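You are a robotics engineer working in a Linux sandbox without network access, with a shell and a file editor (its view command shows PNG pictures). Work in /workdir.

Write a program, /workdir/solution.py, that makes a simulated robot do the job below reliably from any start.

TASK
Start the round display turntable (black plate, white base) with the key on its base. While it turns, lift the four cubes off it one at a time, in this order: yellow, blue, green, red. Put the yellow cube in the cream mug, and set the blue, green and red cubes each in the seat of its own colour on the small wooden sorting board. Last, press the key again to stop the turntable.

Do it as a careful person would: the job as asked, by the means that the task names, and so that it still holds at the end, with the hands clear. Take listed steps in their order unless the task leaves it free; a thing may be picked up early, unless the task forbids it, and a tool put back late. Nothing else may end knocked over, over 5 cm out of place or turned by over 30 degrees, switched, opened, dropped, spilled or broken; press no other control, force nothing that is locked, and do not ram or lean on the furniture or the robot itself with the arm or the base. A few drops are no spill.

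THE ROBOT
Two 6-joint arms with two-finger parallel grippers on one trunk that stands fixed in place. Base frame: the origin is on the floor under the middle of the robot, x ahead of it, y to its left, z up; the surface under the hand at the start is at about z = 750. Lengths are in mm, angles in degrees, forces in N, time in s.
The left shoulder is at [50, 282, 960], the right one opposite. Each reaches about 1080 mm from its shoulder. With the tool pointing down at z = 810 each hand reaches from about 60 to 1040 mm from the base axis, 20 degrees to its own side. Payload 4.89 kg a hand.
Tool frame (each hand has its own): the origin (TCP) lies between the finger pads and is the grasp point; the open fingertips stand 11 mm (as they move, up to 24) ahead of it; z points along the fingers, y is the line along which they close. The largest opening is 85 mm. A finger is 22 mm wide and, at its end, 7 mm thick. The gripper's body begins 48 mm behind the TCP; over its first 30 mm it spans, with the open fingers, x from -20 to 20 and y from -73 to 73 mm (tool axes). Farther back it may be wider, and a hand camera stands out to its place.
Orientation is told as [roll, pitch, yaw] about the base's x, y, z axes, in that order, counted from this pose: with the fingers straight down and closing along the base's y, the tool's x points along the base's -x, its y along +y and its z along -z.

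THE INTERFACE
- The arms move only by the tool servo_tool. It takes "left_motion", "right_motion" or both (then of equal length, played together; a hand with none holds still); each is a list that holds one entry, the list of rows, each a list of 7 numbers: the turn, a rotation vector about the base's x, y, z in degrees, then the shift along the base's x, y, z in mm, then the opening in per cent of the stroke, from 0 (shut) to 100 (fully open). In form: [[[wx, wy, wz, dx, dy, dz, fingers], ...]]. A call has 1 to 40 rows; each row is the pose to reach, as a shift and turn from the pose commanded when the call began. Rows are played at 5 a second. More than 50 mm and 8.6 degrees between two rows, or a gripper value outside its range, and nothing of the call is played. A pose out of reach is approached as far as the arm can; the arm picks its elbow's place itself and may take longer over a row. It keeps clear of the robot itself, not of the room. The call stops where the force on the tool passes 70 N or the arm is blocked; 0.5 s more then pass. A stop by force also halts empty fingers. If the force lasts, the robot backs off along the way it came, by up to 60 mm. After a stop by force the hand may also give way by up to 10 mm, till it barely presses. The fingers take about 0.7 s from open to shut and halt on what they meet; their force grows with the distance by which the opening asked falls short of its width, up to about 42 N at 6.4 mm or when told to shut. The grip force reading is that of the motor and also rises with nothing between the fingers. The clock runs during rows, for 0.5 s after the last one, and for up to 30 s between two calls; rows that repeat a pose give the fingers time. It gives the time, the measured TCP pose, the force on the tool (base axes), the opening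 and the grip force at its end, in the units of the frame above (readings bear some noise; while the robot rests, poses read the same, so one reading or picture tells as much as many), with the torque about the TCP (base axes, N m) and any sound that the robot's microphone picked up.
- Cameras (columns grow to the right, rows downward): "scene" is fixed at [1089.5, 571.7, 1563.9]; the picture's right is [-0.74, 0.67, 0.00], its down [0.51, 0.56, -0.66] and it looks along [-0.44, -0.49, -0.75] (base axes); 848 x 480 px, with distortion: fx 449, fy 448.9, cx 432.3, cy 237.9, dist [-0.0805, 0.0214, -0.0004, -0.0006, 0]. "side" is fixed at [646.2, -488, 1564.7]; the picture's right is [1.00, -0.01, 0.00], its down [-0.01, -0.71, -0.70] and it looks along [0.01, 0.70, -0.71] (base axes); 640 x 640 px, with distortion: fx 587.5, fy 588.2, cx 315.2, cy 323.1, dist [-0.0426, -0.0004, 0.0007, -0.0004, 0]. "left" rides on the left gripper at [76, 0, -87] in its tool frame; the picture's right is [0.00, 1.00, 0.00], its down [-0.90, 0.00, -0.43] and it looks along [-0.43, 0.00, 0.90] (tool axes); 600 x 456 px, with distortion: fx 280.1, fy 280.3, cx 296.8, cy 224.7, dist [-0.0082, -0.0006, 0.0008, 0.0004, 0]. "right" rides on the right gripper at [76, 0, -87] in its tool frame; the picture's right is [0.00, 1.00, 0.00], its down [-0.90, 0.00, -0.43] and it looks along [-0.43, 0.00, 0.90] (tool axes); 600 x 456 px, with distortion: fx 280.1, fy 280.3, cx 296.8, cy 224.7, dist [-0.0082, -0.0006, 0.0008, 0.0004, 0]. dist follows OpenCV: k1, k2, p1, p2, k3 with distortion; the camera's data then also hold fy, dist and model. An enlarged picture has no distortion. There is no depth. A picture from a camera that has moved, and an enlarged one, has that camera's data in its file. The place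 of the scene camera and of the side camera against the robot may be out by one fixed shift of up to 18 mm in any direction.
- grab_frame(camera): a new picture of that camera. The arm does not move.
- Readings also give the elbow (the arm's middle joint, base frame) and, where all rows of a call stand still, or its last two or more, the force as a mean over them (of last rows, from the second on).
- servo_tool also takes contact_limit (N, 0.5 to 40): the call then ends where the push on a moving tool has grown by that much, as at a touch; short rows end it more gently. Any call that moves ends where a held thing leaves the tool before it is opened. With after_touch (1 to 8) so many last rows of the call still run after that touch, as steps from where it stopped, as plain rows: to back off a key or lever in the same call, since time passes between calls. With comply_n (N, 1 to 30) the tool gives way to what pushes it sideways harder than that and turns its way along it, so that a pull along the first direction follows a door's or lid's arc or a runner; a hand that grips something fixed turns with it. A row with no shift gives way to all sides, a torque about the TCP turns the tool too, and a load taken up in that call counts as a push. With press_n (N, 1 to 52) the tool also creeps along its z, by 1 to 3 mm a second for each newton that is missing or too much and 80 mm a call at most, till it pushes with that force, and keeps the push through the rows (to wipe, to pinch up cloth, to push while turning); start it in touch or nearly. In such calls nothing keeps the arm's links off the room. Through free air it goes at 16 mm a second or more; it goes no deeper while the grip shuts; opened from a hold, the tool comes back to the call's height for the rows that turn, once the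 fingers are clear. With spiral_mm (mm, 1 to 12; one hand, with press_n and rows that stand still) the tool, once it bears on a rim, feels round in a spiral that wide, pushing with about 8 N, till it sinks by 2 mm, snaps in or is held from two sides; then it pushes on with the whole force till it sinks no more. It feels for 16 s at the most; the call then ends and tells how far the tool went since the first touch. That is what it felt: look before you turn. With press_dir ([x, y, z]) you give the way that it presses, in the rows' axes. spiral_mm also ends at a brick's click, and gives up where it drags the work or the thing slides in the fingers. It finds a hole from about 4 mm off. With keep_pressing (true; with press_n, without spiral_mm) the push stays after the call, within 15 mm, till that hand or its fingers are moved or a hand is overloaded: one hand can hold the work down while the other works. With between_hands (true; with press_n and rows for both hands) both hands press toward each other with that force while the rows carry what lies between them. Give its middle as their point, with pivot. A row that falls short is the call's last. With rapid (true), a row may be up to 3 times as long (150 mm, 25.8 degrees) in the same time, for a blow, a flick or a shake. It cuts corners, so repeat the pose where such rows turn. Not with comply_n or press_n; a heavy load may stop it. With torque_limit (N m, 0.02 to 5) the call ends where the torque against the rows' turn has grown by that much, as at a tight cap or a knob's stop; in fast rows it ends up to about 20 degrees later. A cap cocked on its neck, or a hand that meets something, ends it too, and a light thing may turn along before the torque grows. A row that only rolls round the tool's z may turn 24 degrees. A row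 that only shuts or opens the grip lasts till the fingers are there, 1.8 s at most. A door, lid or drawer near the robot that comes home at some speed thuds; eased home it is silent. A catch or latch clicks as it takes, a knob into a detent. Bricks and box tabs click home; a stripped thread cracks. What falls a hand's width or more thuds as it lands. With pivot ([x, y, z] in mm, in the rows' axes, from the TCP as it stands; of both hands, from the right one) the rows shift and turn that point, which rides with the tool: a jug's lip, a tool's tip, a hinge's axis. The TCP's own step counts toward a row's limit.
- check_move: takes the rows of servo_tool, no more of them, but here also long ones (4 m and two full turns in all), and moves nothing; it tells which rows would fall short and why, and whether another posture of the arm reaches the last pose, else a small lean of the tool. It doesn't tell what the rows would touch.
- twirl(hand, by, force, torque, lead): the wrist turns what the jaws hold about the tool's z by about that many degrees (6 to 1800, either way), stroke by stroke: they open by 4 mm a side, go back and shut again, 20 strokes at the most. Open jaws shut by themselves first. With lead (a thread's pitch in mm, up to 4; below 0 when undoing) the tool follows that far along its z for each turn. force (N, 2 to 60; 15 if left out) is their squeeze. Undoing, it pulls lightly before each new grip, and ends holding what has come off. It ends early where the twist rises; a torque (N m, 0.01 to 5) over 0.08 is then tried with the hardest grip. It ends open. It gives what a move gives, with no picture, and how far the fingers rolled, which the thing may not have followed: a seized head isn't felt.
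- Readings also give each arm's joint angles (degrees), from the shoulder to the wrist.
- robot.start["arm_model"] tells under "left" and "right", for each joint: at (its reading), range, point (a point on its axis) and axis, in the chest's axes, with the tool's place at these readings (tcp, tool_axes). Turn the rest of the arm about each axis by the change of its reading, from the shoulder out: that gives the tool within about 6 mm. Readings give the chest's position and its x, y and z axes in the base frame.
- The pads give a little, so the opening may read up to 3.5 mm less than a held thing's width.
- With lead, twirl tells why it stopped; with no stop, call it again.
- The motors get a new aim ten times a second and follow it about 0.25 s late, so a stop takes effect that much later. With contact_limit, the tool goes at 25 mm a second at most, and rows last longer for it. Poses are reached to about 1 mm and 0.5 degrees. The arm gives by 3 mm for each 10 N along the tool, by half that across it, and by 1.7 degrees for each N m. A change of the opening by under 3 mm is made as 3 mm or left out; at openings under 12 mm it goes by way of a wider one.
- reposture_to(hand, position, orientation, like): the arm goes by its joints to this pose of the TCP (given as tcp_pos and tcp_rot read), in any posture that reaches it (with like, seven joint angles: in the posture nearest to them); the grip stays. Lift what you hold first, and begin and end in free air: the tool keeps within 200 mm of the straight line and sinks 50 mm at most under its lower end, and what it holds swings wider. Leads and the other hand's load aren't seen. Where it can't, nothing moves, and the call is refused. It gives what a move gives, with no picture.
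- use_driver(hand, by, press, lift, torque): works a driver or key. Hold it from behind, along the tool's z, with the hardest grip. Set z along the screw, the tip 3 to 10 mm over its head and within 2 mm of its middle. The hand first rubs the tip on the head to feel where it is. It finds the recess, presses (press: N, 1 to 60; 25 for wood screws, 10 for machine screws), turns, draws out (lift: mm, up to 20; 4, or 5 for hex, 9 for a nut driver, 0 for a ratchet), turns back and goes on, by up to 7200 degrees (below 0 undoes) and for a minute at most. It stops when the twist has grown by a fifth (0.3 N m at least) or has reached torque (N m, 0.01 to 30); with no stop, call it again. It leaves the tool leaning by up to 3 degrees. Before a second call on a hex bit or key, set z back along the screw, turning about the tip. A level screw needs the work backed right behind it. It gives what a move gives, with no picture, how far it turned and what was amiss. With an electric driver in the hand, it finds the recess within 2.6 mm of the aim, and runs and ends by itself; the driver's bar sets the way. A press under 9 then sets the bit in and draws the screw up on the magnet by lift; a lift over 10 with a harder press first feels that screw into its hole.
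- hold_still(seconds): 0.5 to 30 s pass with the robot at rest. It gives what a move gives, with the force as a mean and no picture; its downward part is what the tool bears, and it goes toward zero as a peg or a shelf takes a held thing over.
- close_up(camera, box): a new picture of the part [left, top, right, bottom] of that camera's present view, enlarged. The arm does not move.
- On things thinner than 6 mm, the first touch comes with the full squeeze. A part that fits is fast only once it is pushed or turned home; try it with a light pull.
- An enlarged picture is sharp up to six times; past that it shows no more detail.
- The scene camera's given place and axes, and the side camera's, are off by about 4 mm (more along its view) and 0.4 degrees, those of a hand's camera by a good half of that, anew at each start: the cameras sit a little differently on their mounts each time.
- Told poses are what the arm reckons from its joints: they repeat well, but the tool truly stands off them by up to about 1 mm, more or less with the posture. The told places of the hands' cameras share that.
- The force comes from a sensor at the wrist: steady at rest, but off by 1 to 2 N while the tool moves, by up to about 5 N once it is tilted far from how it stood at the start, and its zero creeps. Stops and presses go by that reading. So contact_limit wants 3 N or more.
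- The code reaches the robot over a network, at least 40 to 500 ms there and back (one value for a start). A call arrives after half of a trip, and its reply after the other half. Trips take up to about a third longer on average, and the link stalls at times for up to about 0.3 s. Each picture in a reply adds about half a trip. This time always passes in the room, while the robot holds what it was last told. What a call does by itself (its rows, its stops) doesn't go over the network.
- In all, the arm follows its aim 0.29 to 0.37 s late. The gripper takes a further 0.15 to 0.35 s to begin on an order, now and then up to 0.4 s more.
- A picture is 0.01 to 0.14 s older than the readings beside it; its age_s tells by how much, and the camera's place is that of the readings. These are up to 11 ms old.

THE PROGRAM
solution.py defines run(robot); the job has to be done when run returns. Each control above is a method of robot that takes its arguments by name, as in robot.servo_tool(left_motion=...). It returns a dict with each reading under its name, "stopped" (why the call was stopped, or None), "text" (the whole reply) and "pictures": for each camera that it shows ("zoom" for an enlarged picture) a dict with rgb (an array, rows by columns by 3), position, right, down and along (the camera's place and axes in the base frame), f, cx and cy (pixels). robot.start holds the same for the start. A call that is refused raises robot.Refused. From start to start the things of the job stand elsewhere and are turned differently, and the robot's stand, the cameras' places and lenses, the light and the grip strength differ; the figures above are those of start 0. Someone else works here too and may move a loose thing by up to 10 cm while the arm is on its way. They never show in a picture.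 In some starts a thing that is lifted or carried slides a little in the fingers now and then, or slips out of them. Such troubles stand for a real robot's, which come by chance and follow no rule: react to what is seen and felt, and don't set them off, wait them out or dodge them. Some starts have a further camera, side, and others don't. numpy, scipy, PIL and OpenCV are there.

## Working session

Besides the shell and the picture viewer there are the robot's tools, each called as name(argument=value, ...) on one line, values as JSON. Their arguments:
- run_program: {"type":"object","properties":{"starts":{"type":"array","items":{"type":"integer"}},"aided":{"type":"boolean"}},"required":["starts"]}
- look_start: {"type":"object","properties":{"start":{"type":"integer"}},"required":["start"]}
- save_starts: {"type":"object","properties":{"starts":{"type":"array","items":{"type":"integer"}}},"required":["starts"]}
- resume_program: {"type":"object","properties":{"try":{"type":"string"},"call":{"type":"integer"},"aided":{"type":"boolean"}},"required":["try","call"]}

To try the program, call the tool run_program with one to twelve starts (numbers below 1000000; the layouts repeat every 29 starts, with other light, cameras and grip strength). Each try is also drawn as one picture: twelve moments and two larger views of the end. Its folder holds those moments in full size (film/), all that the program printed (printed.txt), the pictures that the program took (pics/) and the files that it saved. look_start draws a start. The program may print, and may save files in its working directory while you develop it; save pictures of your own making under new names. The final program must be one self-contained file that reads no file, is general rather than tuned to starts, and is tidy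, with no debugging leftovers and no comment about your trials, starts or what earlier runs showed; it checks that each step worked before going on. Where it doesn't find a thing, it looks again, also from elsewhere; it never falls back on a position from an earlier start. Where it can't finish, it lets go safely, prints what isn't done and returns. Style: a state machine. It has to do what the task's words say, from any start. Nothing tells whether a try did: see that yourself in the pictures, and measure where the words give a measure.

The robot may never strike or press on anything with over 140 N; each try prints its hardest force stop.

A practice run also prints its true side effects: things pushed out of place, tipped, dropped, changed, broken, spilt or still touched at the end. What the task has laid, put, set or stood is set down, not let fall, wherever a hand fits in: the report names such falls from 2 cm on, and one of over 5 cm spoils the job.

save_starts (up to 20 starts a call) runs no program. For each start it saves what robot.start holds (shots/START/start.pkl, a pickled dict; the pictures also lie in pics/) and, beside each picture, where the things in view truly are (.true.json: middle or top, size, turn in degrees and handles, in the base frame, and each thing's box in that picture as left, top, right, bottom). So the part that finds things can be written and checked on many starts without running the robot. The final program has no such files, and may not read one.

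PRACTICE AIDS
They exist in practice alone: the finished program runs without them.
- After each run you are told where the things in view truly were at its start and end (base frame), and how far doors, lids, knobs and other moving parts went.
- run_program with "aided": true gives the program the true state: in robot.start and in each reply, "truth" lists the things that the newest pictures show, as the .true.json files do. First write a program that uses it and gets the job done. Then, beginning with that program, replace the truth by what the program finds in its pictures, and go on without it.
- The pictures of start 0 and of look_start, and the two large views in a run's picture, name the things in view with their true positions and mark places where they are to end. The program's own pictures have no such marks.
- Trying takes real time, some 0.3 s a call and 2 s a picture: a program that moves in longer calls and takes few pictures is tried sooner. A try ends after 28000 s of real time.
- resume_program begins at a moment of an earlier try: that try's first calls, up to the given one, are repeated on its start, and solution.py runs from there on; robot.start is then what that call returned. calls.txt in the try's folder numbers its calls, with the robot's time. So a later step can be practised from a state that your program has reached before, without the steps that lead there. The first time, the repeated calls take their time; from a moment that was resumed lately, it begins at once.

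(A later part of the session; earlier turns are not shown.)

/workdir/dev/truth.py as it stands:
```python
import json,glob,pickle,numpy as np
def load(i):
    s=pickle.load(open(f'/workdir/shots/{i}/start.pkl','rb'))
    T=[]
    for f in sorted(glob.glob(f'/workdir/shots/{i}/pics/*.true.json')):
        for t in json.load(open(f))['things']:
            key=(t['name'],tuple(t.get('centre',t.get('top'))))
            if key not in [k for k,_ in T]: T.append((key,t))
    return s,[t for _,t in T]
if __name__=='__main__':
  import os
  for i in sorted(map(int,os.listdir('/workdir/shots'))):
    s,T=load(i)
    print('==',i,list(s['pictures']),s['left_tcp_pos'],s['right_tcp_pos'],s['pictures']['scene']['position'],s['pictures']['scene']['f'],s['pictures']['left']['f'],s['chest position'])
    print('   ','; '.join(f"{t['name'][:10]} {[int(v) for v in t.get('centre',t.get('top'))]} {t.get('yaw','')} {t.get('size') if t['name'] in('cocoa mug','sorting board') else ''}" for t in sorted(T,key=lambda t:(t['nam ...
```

View /workdir/dev/scene18.png

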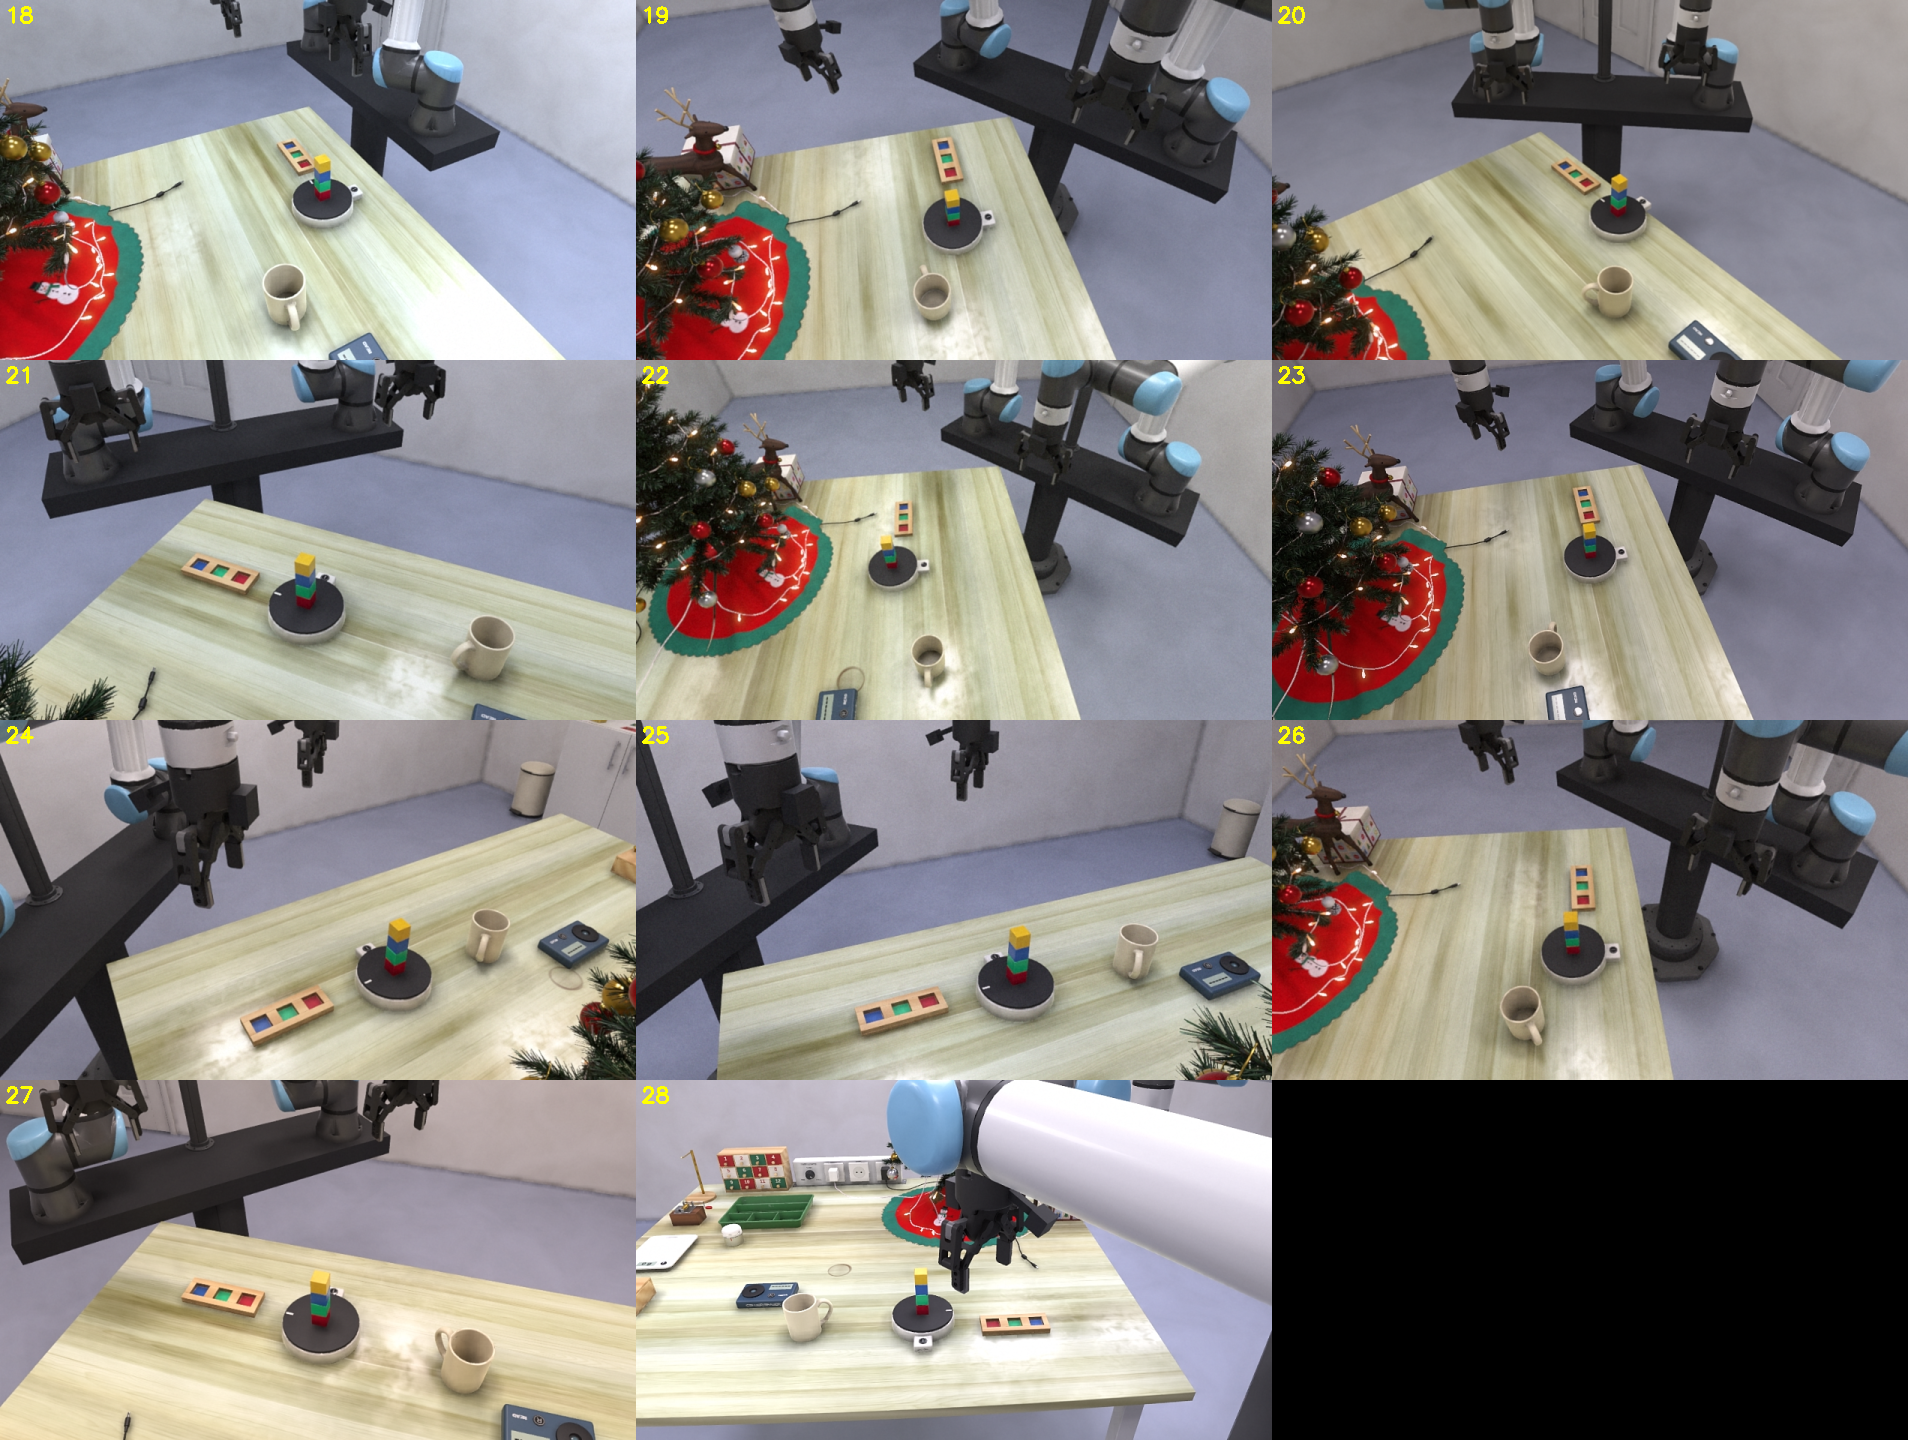

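View /workdir/dev/left.png

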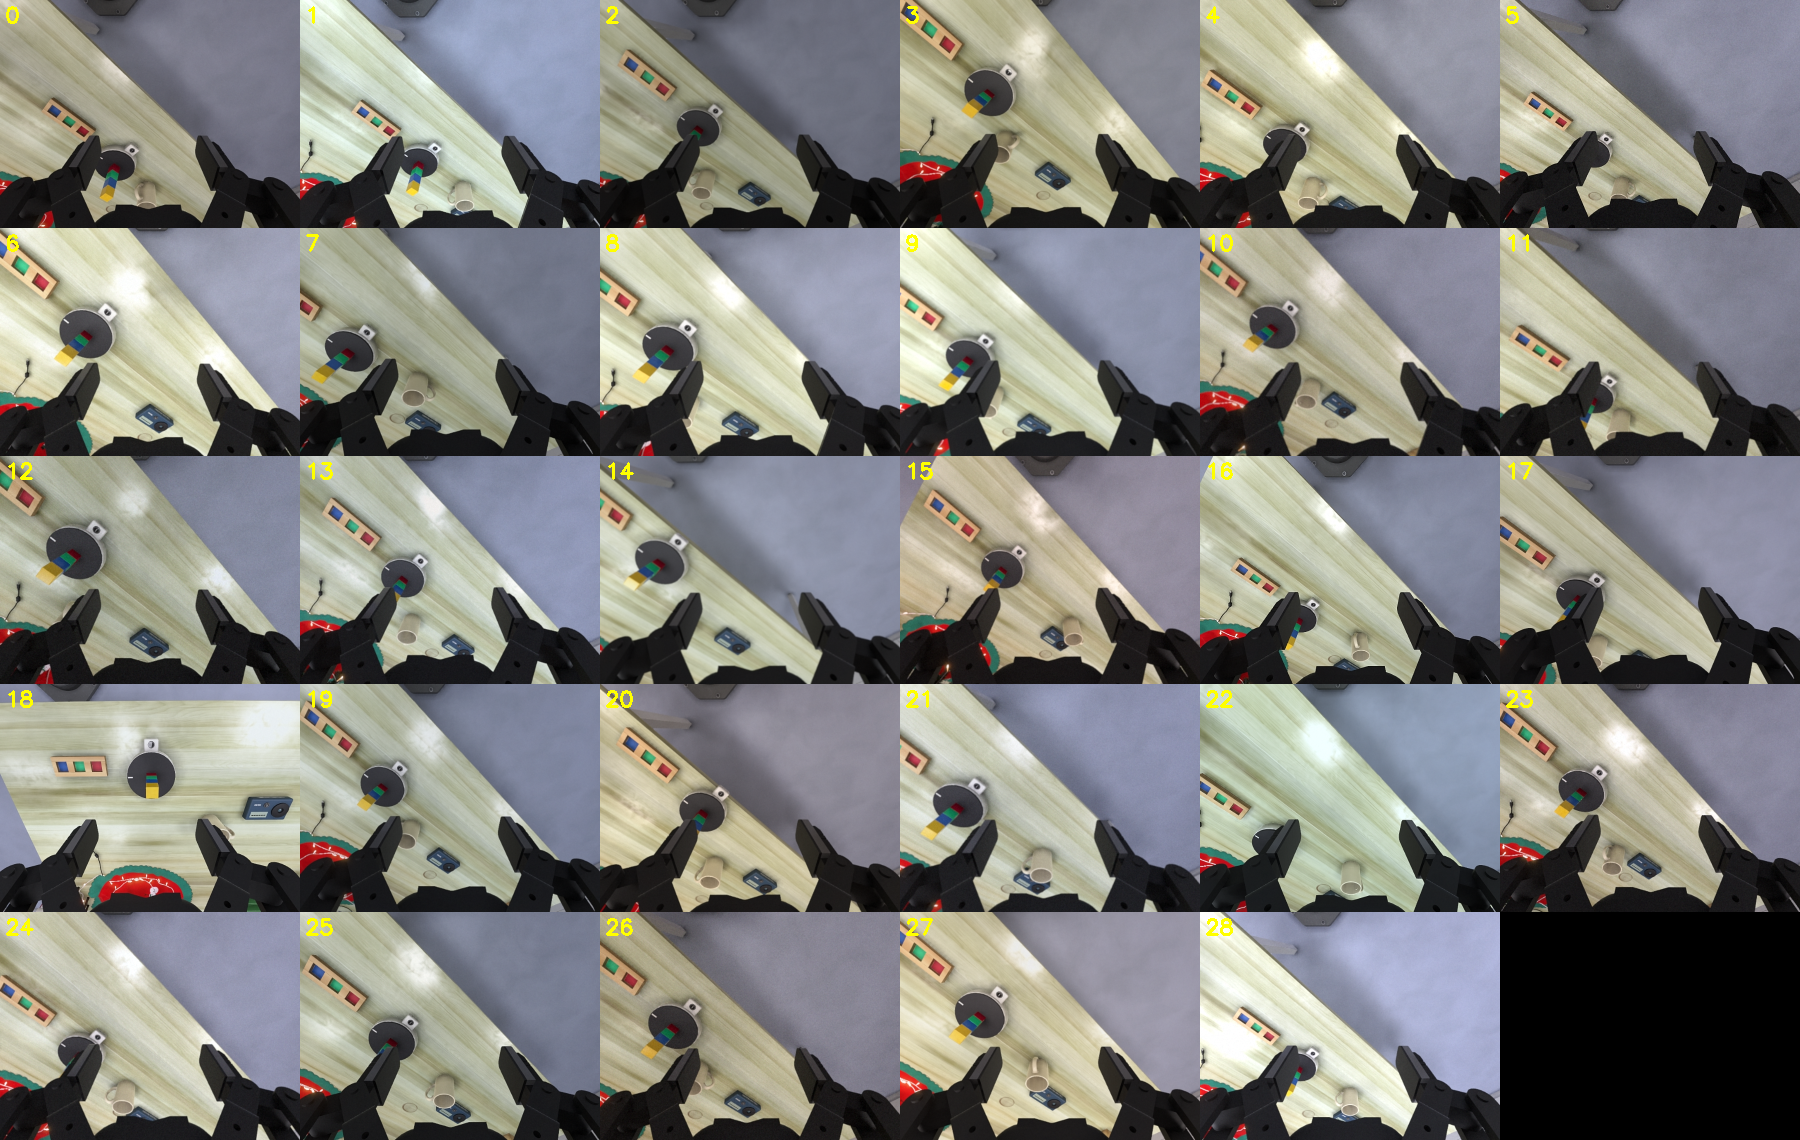

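View /workdir/dev/side.png

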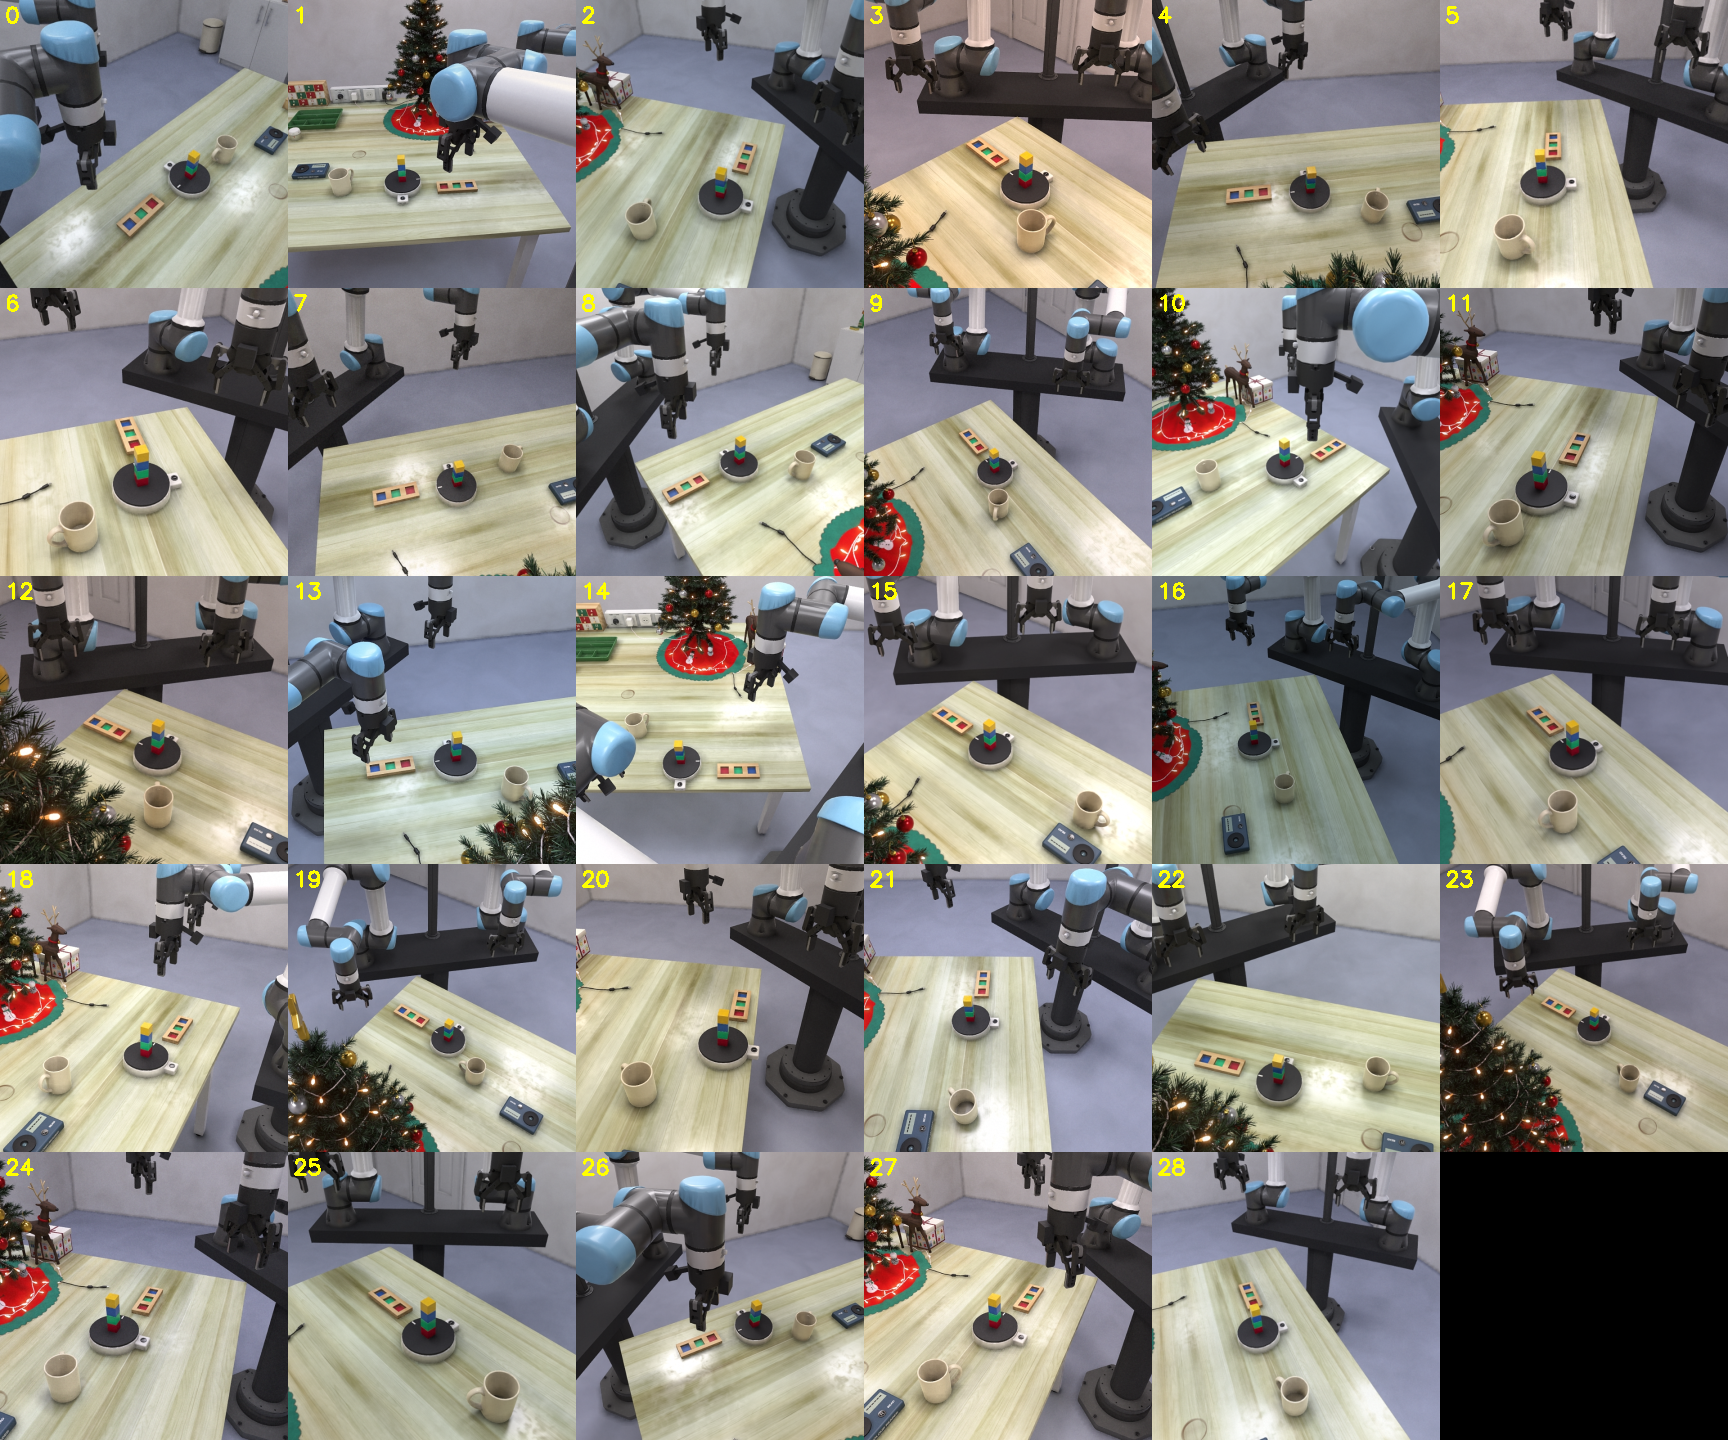

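```bash
cd /workdir/dev; cat > kin.py <<'E'
import numpy as np
from scipy.spatial.transform import Rotation as Rot
R0=np.diag([-1.,1.,-1.])
class Arm:
    def __init__(s,start,side):
        m=start['arm_model'][side]; C=np.array(start['chest axes']).T; o=np.array(start['chest position'])
        s.idx=[i for i,a in enumerate(m['axis']) if np.linalg.norm(a)>.5]
        s.at=np.array(m['at'])[s.idx]; s.rng=np.array(m['range'])[s.idx]
        s.pt=np.array(m['point'])[s.idx]@C.T+o; s.ax=np.array(m['axis'])[s.idx]@C.T
        s.ax/=np.linalg.norm(s.ax,axis=1)[:,None]
        s.tcp=C@np.array(m['tcp'])+o; s.R=Rot.from_matrix(C@np.array(m['tool_axes']).T).as_matrix()
    def fk(s,q):
        R=np.eye(3);t=np.zeros(3);P=[];A=[]
        rots=Rot.from_rotvec(s.ax*np.radians(q-s.at)[:,None]).as_matrix()
        for p,a,r in zip(s.pt,s.ax,rots):
            P.append(R@p+t);A.append(R@a)
            t=t+R@(p-r@p);R=R@r
        return R@s.tcp+t,R@s.R,np.array(P),np.array(A)
    def ik(s,p,R,q):
        q=np.array(q,float)
        for _ in range(60):
            t,Q,P,A=s.fk(q)
            e=np.r_[p-t,200*Rot.from_matrix(R@Q.T).as_rotvec()]
            if np.linalg.norm(e)<.2: return q
            J=np.vstack([np.cross(A,t-P).T,200*A.T])
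            d=np.degrees(np.linalg.solve(J.T@J+25*np.eye(6),J.T@e))
            q=np.clip(q+d*min(1,15/np.abs(d).max()),s.rng[:,0],s.rng[:,1])
        return None
E
python3 - <<'E'
from kin import *
from truth import load
for i in range(29):
    s,T=load(i)
    c=[t for t in T if t['name']=='cube'][0]['centre']
    mug=[t.get('top',t.get('centre')) for t in T if 'mug' in t['name']]
    out=f'{i}: '
    for side in('left','right'):
        a=Arm(s,side)
        def mint(p):
            p=np.array(p,float)
            d=p[:2]-a.pt[0,:2]; az=np.arctan2(d[1],d[0])
            for t in range(0,80,2):
                R=Rot.from_euler('YZ',[0,0]).as_matrix()
                R=Rot.from_rotvec([0,0,az]).as_matrix()@Rot.from_rotvec([0,-np.radians(t),0]).as_matrix()@R0
                q=a.ik(p,R,a.at)
                if q is not None and q[2]>8: return t
        out+=f'  {side}: cube {mint([c[0],c[1],905])} hover {mint([c[0],c[1],960])} mug {mint([mug[0][0],mug[0][1],830]) if mug else "?"}/{mint([mug[0][0],mug[0][1],900]) if mug else "?"}'
    print(out)
E
```

```text
0:   left: cube 0 hover 0 mug 8/10  right: cube 12 hover 14 mug None/None
1:   left: cube 0 hover 0 mug 14/16  right: cube 16 hover 18 mug None/None
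2:   left: cube 0 hover 0 mug 12/14  right: cube 0 hover 0 mug 30/32
3:   left: cube 0 hover 0 mug 0/0  right: cube 0 hover 0 mug 0/0
4:   left: cube 0 hover 2 mug 40/42  right: cube 0 hover 0 mug 34/36
5:   left: cube 0 hover 0 mug 36/38  right: cube 14 hover 18 mug None/None
6:   left: cube 0 hover 0 mug ?/?  right: cube 0 hover 0 mug ?/?
7:   left: cube 0 hover 2 mug 6/10  right: cube 0 hover 0 mug None/None
8:   left: cube 0 hover 0 mug 36/38  right: cube 0 hover 0 mug 2/6
9:   left: cube 0 hover 0 mug ?/?  right: cube 0 hover 0 mug ?/?
10:   left: cube 0 hover 0 mug 8/12  right: cube 0 hover 0 mug 18/20
11:   left: cube 0 hover 0 mug 16/18  right: cube 18 hover 20 mug None/None
12:   left: cube 0 hover 0 mug ?/?  right: cube 0 hover 0 mug ?/?
13:   left: cube 0 hover 0 mug 16/20  right: cube 0 hover 0 mug 26/28
14:   left: cube 0 hover 0 mug 2/4  right: cube 0 hover 0 mug 36/38
15:   left: cube 0 hover 0 mug 0/2  right: cube 0 hover 0 mug 28/30
16:   left: cube 12 hover 16 mug 14/16  right: cube 0 hover 0 mug None/56
17:   left: cube 0 hover 0 mug 36/38  right: cube 0 hover 0 mug 28/30
18:   left: cube 0 hover 0 mug 0/0  right: cube 52 hover 54 mug None/None
19:   left: cube 0 hover 0 mug 0/0  right: cube 0 hover 0 mug 0/0
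20:   left: cube 0 hover 0 mug 8/10  right: cube 0 hover 0 mug 32/34
21:   left: cube 0 hover 0 mug 10/14  right: cube 0 hover 0 mug None/None
22:   left: cube 18 hover 22 mug 18/20  right: cube 0 hover 0 mug None/None
23:   left: cube 0 hover 0 mug 26/28  right: cube 0 hover 0 mug 20/24
24:   left: cube 0 hover 0 mug 16/18  right: cube 0 hover 0 mug 52/50
25:   left: cube 0 hover 0 mug 18/20  right: cube 0 hover 0 mug None/None
26:   left: cube 0 hover 0 mug 0/0  right: cube 0 hover 0 mug 20/22
27:   left: cube 0 hover 0 mug 0/4  right: cube 0 hover 0 mug 40/42
28:   left: cube 0 hover 4 mug 24/26  right: cube 4 hover 6 mug None/None
```

```bash
cd /workdir; cat > dev/base0.py <<'E'
import numpy as np, time, pickle, os
from scipy.spatial.transform import Rotation as Rot
R0=np.diag([-1.,1.,-1.])
def rpy(r): return Rot.from_euler('xyz',r,degrees=True).as_matrix()@R0
def ori(yaw,tilt=0): return Rot.from_euler('z',yaw,degrees=True).as_matrix()@Rot.from_euler('y',-tilt,degrees=True).as_matrix()@R0
class Rb:
    def __init__(s,robot):
        s.r=robot; s.last=robot.start; s.g={'left':100,'right':100}; s.truth={}; s.note(robot.start); s.log=[]
    def note(s,o):
        for t in o.get('truth',{}).get('things',[]) if isinstance(o.get('truth'),dict) else o.get('truth',[]):
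            s.truth[t['name'] if t['name']!='cube' else ('cube',round((t['centre'][2]-802)/30))]=t
        return o
    def pose(s,h): return np.array(s.last[h+'_tcp_pos']),rpy(s.last[h+'_tcp_rot'])
    def call(s,name,**k):
        o=getattr(s.r,name)(**k)
        if 'left_tcp_pos' in o: s.last=o
        return s.note(o)
    def move(s,h,p=None,R=None,g=None,step=40,astep=8,hold=0,**k):
        p0,Q=s.pose(h)
        p=p0 if p is None else np.array(p,float); R=Q if R is None else R
        if g is not None: s.g[h]=g
        w=np.degrees(Rot.from_matrix(R@Q.T).as_rotvec()); d=p-p0
        n=int(max(1,np.ceil(np.linalg.norm(d)/step),np.ceil(np.linalg.norm(w)/astep)))
        rows=[[*map(float,w*(i+1)/n),*map(float,d*(i+1)/n),s.g[h]] for i in range(n)]
        rows+=[rows[-1]]*hold
        o=s.call('servo_tool',**{h+'_motion':[rows]},**k)
        print('move',h,np.round(p,1),'->',o[h+'_tcp_pos'],o[h+'_tcp_rot'],'t',o['time'],'F',o[h+'_contact_force'],'gap',o[h+'_finger_gap'],'stop',o['stopped'],list(o.get('pictures',{})))
        return o
E
cat dev/base0.py > solution.py; cat >> solution.py <<'E'
def run(robot):
    b=Rb(robot)
    print(type(robot.start['truth']), os.getcwd(), dir(robot))
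    key=np.array(b.truth['turntable key']['handles'][0]); c=np.array(b.truth[('cube',3)]['centre'])
    yaw=np.degrees(np.arctan2(*(c-key)[[1,0]]))
    o=b.move('left',[key[0]-20,key[1]+20,1000],ori(yaw+90))
    print(o['text']); print(o.keys())
    o=b.call('grab_frame',camera='left'); print(o['text'],o.keys())
    o=b.call('close_up',camera='left',box=[200,150,400,302]); print(o['text'],o.keys(),{k:(v if k!='rgb' else v.shape) for k,v in o['pictures']['zoom'].items()})
    o=b.call('hold_still',seconds=0.5); print(o['text'])
    o=b.call('hold_still',seconds=0.5); print(o['time'])
    o=b.call('hold_still',seconds=0.5); print(o['time'])
    b.move('left',[key[0],key[1],950],g=0)
    b.move('left',[key[0],key[1],key[2]+40],g=0)
    b.call('grab_frame',camera='scene')
    b.call('grab_frame',camera='side')
    p,R=b.pose('left')
    rows=[[0,0,0,0,0,-2.0*(i+1),0] for i in range(14)]+[[0,0,0,0,0,-28+d,0] for d in (10,25)]
    o=b.call('servo_tool',left_motion=[rows],contact_limit=6,after_touch=2); print(o['text'])
    b.move('left',[key[0],key[1],980],g=100)
    b.move('left',[c[0],c[1],980],ori(0))
    for i in range(8):
        o=b.call('grab_frame',camera='left')
        print(o.get('time'),o['pictures']['left']['age_s'],b.truth[('cube',3)],b.truth.get('turntable plate'))
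    o=b.call('hold_still',seconds=5); print(o['text'])
    o=b.call('grab_frame',camera='left')
    print(o.get('time'),o['pictures']['left']['age_s'],b.truth[('cube',3)],b.truth.get('turntable plate'))
E
```

```text
(no output)
```

run_program(starts=[0], aided=true)

```text
start 0: the program ran to its end; ended at 27 s after 23 calls; force stops 0; side effects: none; picture: runs/003_start0/film.png
truly, at the start (base frame, mm): turntable key middle [767.0, 196.0, 772.0], slid to -0.0 (shut 0.0, open 2.0); cube middle [835.0, 128.0, 892.0], turned -135.0 degrees; cocoa mug top [992.0, 248.0, 757.0], turned -145.0 degrees; cube middle [835.0, 128.0, 862.0], turned -135.0 degrees; blue seat of the sorting board top [612.0, -52.0, 756.0], turned -135.0 degrees; cube middle [835.0, 128.0, 832.0], turned -135.0 degrees; green seat of the sorting board top [651.0, -13.0, 756.0], turned -135.0 degrees; cube middle [835.0, 128.0, 802.0], turned -135.0 degrees; red seat of the sorting board top [690.0, 26.0, 756.0], turned -135.0 degrees; sorting board middle [651.0, -13.0, 758.0], turned -135.0 degrees
truly, at the end (base frame, mm): turntable key middle [767.0, 196.0, 772.0], slid to -0.0 (shut 0.0, open 2.0); cube middle [835.0, 128.0, 892.0], turned -166.0 degrees; cube middle [835.0, 128.0, 862.0], turned -166.0 degrees; blue seat of the sorting board top [612.0, -52.0, 756.0], turned -135.0 degrees; cube middle [835.0, 128.0, 832.0], turned -166.0 degrees; green seat of the sorting board top [651.0, -13.0, 756.0], turned -135.0 degrees; cube middle [835.0, 128.0, 802.0], turned -166.0 degrees; red seat of the sorting board top [690.0, 26.0, 756.0], turned -135.0 degrees; turntable plate middle [835.0, 128.0, 784.0], turned to 328.5 degrees (shut 0.0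, open 360.0); display turntable middle [824.0, 139.0, 765.0], turned -135.0 degrees; mug middle [977.0, 238.0, 797.0], turned -145.0 degrees; sorting board middle [651.0, -13.0, 758.0], turned -135.0 degrees
truly, parts that move: turntable key slides from 0 (shut) to 2 (open) mm: -0 at the start, -0 to -0 on the way, -0 at the end; turntable plate turns from 0 (shut) to 360 (open) degrees: -0 at the start, -0 to 328.5 on the way, 328.5 at the end
ate', 'centre': [835.0, 128.0, 784.0], 'moves': 'turns', 'axis': [0.0, 0.0, 1.0], 'pivot': [835.0, 128.0, 781.0], 'now': 155.0, 'shut_open': [0.0, 360.0]}
None 0.051 {'name': 'cube', 'centre': [835.0, 128.0, 892.0], 'size': [30.0, 30.0, 30.0], 'yaw': 27.0, 'tilt': 0, 'foot_top_z': [877.0, 907.0]} {'name': 'turntable plate', 'centre': [835.0, 128.0, 784.0], 'moves': 'turns', 'axis': [0.0, 0.0, 1.0], 'pivot': [835.0, 128.0, 781.0], 'now': 161.5, 'shut_open': [0.0, 360.0]}
None 0.056 {'name': 'cube', 'centre': [835.0, 128.0, 892.0], 'size': [30.0, 30.0, 30.0], 'yaw': 33.0, 'tilt': 0, 'foot_top_z': [877.0, 907.0]} {'name': 'turntable plate', 'centre': [835.0, 128.0, 784.0], 'moves': 'turns', 'axis': [0.0, 0.0, 1.0], 'pivot': [835.0, 128.0, 781.0], 'now': 168.0, 'shut_open': [0.0, 360.0]}
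None 0.037 {'name': 'cube', 'centre': [835.0, 128.0, 892.0], 'size': [30.0, 30.0, 30.0], 'yaw': 40.0, 'tilt': 0, 'foot_top_z': [877.0, 907.0]} {'name': 'turntable plate', 'centre': [835.0, 128.0, 784.0], 'moves': 'turns', 'axis': [0.0, 0.0, 1.0], 'pivot': [835.0, 128.0, 781.0], 'now': 174.7, 'shut_open': [0.0, 360.0]}
None 0.028 {'name': 'cube', 'centre': [835.0, 128.0, 892.0], 'size': [30.0, 30.0, 30.0], 'yaw': 47.0, 'tilt': 0, 'foot_top_z': [877.0, 907.0]} {'name': 'turntable plate', 'centre': [835.0, 128.0, 784.0], 'moves': 'turns', 'axis': [0.0, 0.0, 1.0], 'pivot': [835.0, 128.0, 781.0], 'now': 181.7, 'shut_open': [0.0, 360.0]}
time: 26.6
left_tcp_pos: [834.2, 127.4, 979.4]
left_tcp_rot: [-0.1, 0.3, 0.1]
left_contact_force: [0.3, 0.2, 0.3]
left_mean force: [0.2, 0.19, 0.23]
left_moment: [-0.03, 0.05, -0.01]
left_finger_gap: 85.3
left_grip_force: 0.0
left_joint angles: [11.4, 50.1, 0.0, 41.4, 91.3, 89.9, 11.4]
left_elbow: [378.0, 348.9, 1231.9]
right_tcp_pos: [549.2, -112.8, 1127.2]
right_tcp_rot: [0.0, 0.0, 0.0]
right_contact_force: [0.1, 0.3, 0.2]
right_mean force: [0.02, 0.25, 0.17]
right_moment: [-0.06, 0.01, -0.01]
right_finger_gap: 85.3
right_grip_force: 0.0
right_joint angles: [18.7, 9.5, 0.0, 82.0, 91.5, 90.0, 18.7]
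right_elbow: [124.2, -390.9, 1378.8]
chest position: [0.0, -0.0, 960.2]
chest axes: [[1.0, 0.0, 0.0], [0.0, 1.0, 0.0], [0.0, 0.0, 1.0]]
None 0.034 {'name': 'cube', 'centre': [835.0, 128.0, 892.0], 'size': [30.0, 30.0, 30.0], 'yaw': -171.0, 'tilt': 0, 'foot_top_z': [877.0, 907.0]} {'name': 'turntable plate', 'centre': [835.0, 128.0, 784.0], 'moves': 'turns', 'axis': [0.0, 0.0, 1.0], 'pivot': [835.0, 128.0, 781.0], 'now': 324.5, 'shut_open': [0.0, 360.0]}
```

```bash
cd /workdir/runs/003_start0; ls . pics film; cat calls.txt | cut -c1-200; cat printed.txt | cut -c1-600 | grep -v "^right_\|^chest" | head -120
```

```text
.:
calls.txt
film
film.png
pics
printed.txt
solution.py

film:
00_0s.png
01_0s.png
02_5s.png
03_5s.png
04_10s.png
05_10s.png
06_17s.png
07_17s.png
08_27s.png
09_27s.png
10_27s.png
11_27s.png

pics:
000_left.json
000_left.png
000_right.json
000_right.png
000_scene.json
000_scene.png
000_side.json
000_side.png
002_left.json
002_left.png
003_zoom.json
003_zoom.png
010_scene.json
010_scene.png
011_side.json
011_side.png
016_left.json
016_left.png
017_left.json
017_left.png
018_left.json
018_left.png
019_left.json
019_left.png
020_left.json
020_left.png
021_left.json
021_left.png
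022_left.json
022_left.png
023_left.json
023_left.png
026_left.json
026_left.png
1 2.4 s servo_tool
2 2.6 s grab_frame
3 2.9 s close_up
4 4.2 s hold_still
5 5.4 s hold_still
6 6.6 s hold_still
7 8.6 s servo_tool
8 10.2 s servo_tool
9 10.4 s grab_frame
10 10.7 s grab_frame
11 15.0 s servo_tool
12 16.7 s servo_tool
13 18.8 s servo_tool
14 18.9 s grab_frame
15 19.2 s grab_frame
16 19.5 s grab_frame
17 19.8 s grab_frame
18 20.0 s grab_frame
19 20.3 s grab_frame
20 20.6 s grab_frame
21 20.9 s grab_frame
22 26.6 s hold_still
23 26.8 s grab_frame
<class 'list'> /workdir/runs/003_start0 ['Refused', '__class__', '__delattr__', '__dict__', '__dir__', '__doc__', '__eq__', '__firstlineno__', '__format__', '__ge__', '__getattr__', '__getattribute__', '__getstate__', '__gt__', '__hash__', '__init__', '__init_subclass__', '__le__', '__lt__', '__module__', '__ne__', '__new__', '__reduce__', '__reduce_ex__', '__repr__', '__setattr__', '__sizeof__', '__static_attributes__', '__str__', '__subclasshook__', '__weakref__', '_answer', '_n', 'start']
move left [ 747.  216. 1000.] -> [747.5, 216.1, 1000.0] [0.1, 0.0, 45.0] t 2.4 F [0.0, 0.0, 0.2] gap 85.3 stop None []
time: 2.4
left_tcp_pos: [747.5, 216.1, 1000.0]
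left_tcp_rot: [0.1, 0.0, 45.0]
left_contact_force: [0.0, 0.0, 0.2]
left_moment: [0.0, -0.02, 0.0]
left_finger_gap: 85.3
left_grip_force: 0.0
left_joint angles: [5.8, 31.4, 0.0, 70.5, 101.8, 90.1, 50.7]
left_elbow: [279.1, 391.0, 1322.8]
left joints allow a turn about the tool's z of: [220.0, -120.0]
dict_keys(['stopped', 'text', 'time', 'left_tcp_pos', 'left_tcp_rot', 'left_contact_force', 'left_moment', 'left_finger_gap', 'left_grip_force', 'left_joint angles', 'left_elbow', 'right_tcp_pos', 'right_tcp_rot', 'right_contact_force', 'right_moment', 'right_finger_gap', 'right_grip_force', 'right_joint angles', 'right_elbow', "left joints allow a turn about the tool's z of", 'chest position', 'chest axes', 'truth', 'pictures'])
taken dict_keys(['stopped', 'text', 'taken', 'truth', 'pictures'])
2.98 times; it has an f, cx and cy of its own dict_keys(['stopped', 'text', '2.98 times; it has an f, cx and cy of its own', 'truth', 'pictures']) {'position': array([ 694.1,  161.5, 1086.7]), 'right': array([-7.067e-01,  7.075e-01, -2.000e-04]), 'down': array([0.6378, 0.6372, 0.4327]), 'along': array([ 0.3063,  0.3057, -0.9015]), 'f': 834.2, 'cx': 290.5, 'cy': 222.7, 'age_s': 0.035, 'rgb': (453, 600, 3)}
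time: 4.2
left_tcp_pos: [747.1, 215.8, 999.7]
left_tcp_rot: [0.0, -0.1, 44.9]
left_contact_force: [-0.2, 0.1, 0.3]
left_mean force: [0.05, 0.11, 0.39]
left_moment: [-0.03, -0.02, 0.0]
left_finger_gap: 85.3
left_grip_force: 0.1
left_joint angles: [5.8, 31.3, 0.0, 70.8, 102.1, 90.1, 50.8]
left_elbow: [279.1, 391.0, 1322.8]
5.4
6.6
move left [767. 196. 950.] -> [766.7, 196.3, 950.3] [0.1, 0.1, 44.9] t 8.6 F [0.5, -0.1, 0.4] gap 0.0 stop None []
move left [767. 196. 814.] -> [767.6, 196.1, 813.9] [0.1, 0.1, 44.9] t 10.2 F [0.4, -0.3, 0.9] gap 0.0 stop None []
time: 15.0
left_tcp_pos: [767.1, 196.3, 820.6]
left_tcp_rot: [0.1, 0.1, 44.9]
left_contact_force: [0.6, 0.0, -0.1]
left_moment: [0.0, 0.08, -0.02]
left_finger_gap: 0.0
left_grip_force: 33.3
left_joint angles: [7.2, 43.9, 0.0, 77.4, 121.2, 90.0, 52.1]
left_elbow: [352.1, 376.0, 1266.0]
left joints allow a turn about the tool's z of: [220.0, -120.0]
a touch in row 12; it went on from row 15
heard: click
move left [767. 196. 980.] -> [767.4, 196.1, 980.4] [0.2, -0.2, 44.9] t 16.7 F [0.2, -0.2, 0.2] gap 85.3 stop None []
move left [835. 128. 980.] -> [834.3, 127.2, 979.1] [0.0, 0.3, 0.0] t 18.8 F [0.3, 0.3, 0.4] gap 85.3 stop None []
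None 0.027 {'name': 'cube', 'centre': [835.0, 128.0, 892.0], 'size': [30.0, 30.0, 30.0], 'yaw': 0.0, 'tilt': 0, 'foot_top_z': [877.0, 907.0]} {'name': 'turntable plate', 'centre': [835.0, 128.0, 784.0], 'moves': 'turns', 'axis': [0.0, 0.0, 1.0], 'pivot': [835.0, 128.0, 781.0], 'now': 134.6, 'shut_open': [0.0, 360.0]}
None 0.041 {'name': 'cube', 'centre': [835.0, 128.0, 892.0], 'size': [30.0, 30.0, 30.0], 'yaw': 6.0, 'tilt': 0, 'foot_top_z': [877.0, 907.0]} {'name': 'turntable plate', 'centre': [835.0, 128.0, 784.0], 'moves': 'turns', 'axis': [0.0, 0.0, 1.0], 'pivot': [835.0, 128.0, 781.0], 'now': 141.3, 'shut_open': [0.0, 360.0]}
None 0.056 {'name': 'cube', 'centre': [835.0, 128.0, 892.0], 'size': [30.0, 30.0, 30.0], 'yaw': 13.0, 'tilt': 0, 'foot_top_z': [877.0, 907.0]} {'name': 'turntable plate', 'centre': [835.0, 128.0, 784.0], 'moves': 'turns', 'axis': [0.0, 0.0, 1.0], 'pivot': [835.0, 128.0, 781.0], 'now': 148.1, 'shut_open': [0.0, 360.0]}
None 0.047 {'name': 'cube', 'centre': [835.0, 128.0, 892.0], 'size': [30.0, 30.0, 30.0], 'yaw': 20.0, 'tilt': 0, 'foot_top_z': [877.0, 907.0]} {'name': 'turntable plate', 'centre': [835.0, 128.0, 784.0], 'moves': 'turns', 'axis': [0.0, 0.0, 1.0], 'pivot': [835.0, 128.0, 781.0], 'now': 155.0, 'shut_open': [0.0, 360.0]}
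None 0.051 {'name': 'cube', 'centre': [835.0, 128.0, 892.0], 'size': [30.0, 30.0, 30.0], 'yaw': 27.0, 'tilt': 0, 'foot_top_z': [877.0, 907.0]} {'name': 'turntable plate', 'centre': [835.0, 128.0, 784.0], 'moves': 'turns', 'axis': [0.0, 0.0, 1.0], 'pivot': [835.0, 128.0, 781.0], 'now': 161.5, 'shut_open': [0.0, 360.0]}
None 0.056 {'name': 'cube', 'centre': [835.0, 128.0, 892.0], 'size': [30.0, 30.0, 30.0], 'yaw': 33.0, 'tilt': 0, 'foot_top_z': [877.0, 907.0]} {'name': 'turntable plate', 'centre': [835.0, 128.0, 784.0], 'moves': 'turns', 'axis': [0.0, 0.0, 1.0], 'pivot': [835.0, 128.0, 781.0], 'now': 168.0, 'shut_open': [0.0, 360.0]}
None 0.037 {'name': 'cube', 'centre': [835.0, 128.0, 892.0], 'size': [30.0, 30.0, 30.0], 'yaw': 40.0, 'tilt': 0, 'foot_top_z': [877.0, 907.0]} {'name': 'turntable plate', 'centre': [835.0, 128.0, 784.0], 'moves': 'turns', 'axis': [0.0, 0.0, 1.0], 'pivot': [835.0, 128.0, 781.0], 'now': 174.7, 'shut_open': [0.0, 360.0]}
None 0.028 {'name': 'cube', 'centre': [835.0, 128.0, 892.0], 'size': [30.0, 30.0, 30.0], 'yaw': 47.0, 'tilt': 0, 'foot_top_z': [877.0, 907.0]} {'name': 'turntable plate', 'centre': [835.0, 128.0, 784.0], 'moves': 'turns', 'axis': [0.0, 0.0, 1.0], 'pivot': [835.0, 128.0, 781.0], 'now': 181.7, 'shut_open': [0.0, 360.0]}
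time: 26.6
left_tcp_pos: [834.2, 127.4, 979.4]
left_tcp_rot: [-0.1, 0.3, 0.1]
left_contact_force: [0.3, 0.2, 0.3]
left_mean force: [0.2, 0.19, 0.23]
left_moment: [-0.03, 0.05, -0.01]
left_finger_gap: 85.3
left_grip_force: 0.0
left_joint angles: [11.4, 50.1, 0.0, 41.4, 91.3, 89.9, 11.4]
left_elbow: [378.0, 348.9, 1231.9]
None 0.034 {'name': 'cube', 'centre': [835.0, 128.0, 892.0], 'size': [30.0, 30.0, 30.0], 'yaw': -171.0, 'tilt': 0, 'foot_top_z': [877.0, 907.0]} {'name': 'turntable plate', 'centre': [835.0, 128.0, 784.0], 'moves': 'turns', 'axis': [0.0, 0.0, 1.0], 'pivot': [835.0, 128.0, 781.0], 'now': 324.5, 'shut_open': [0.0, 360.0]}
```

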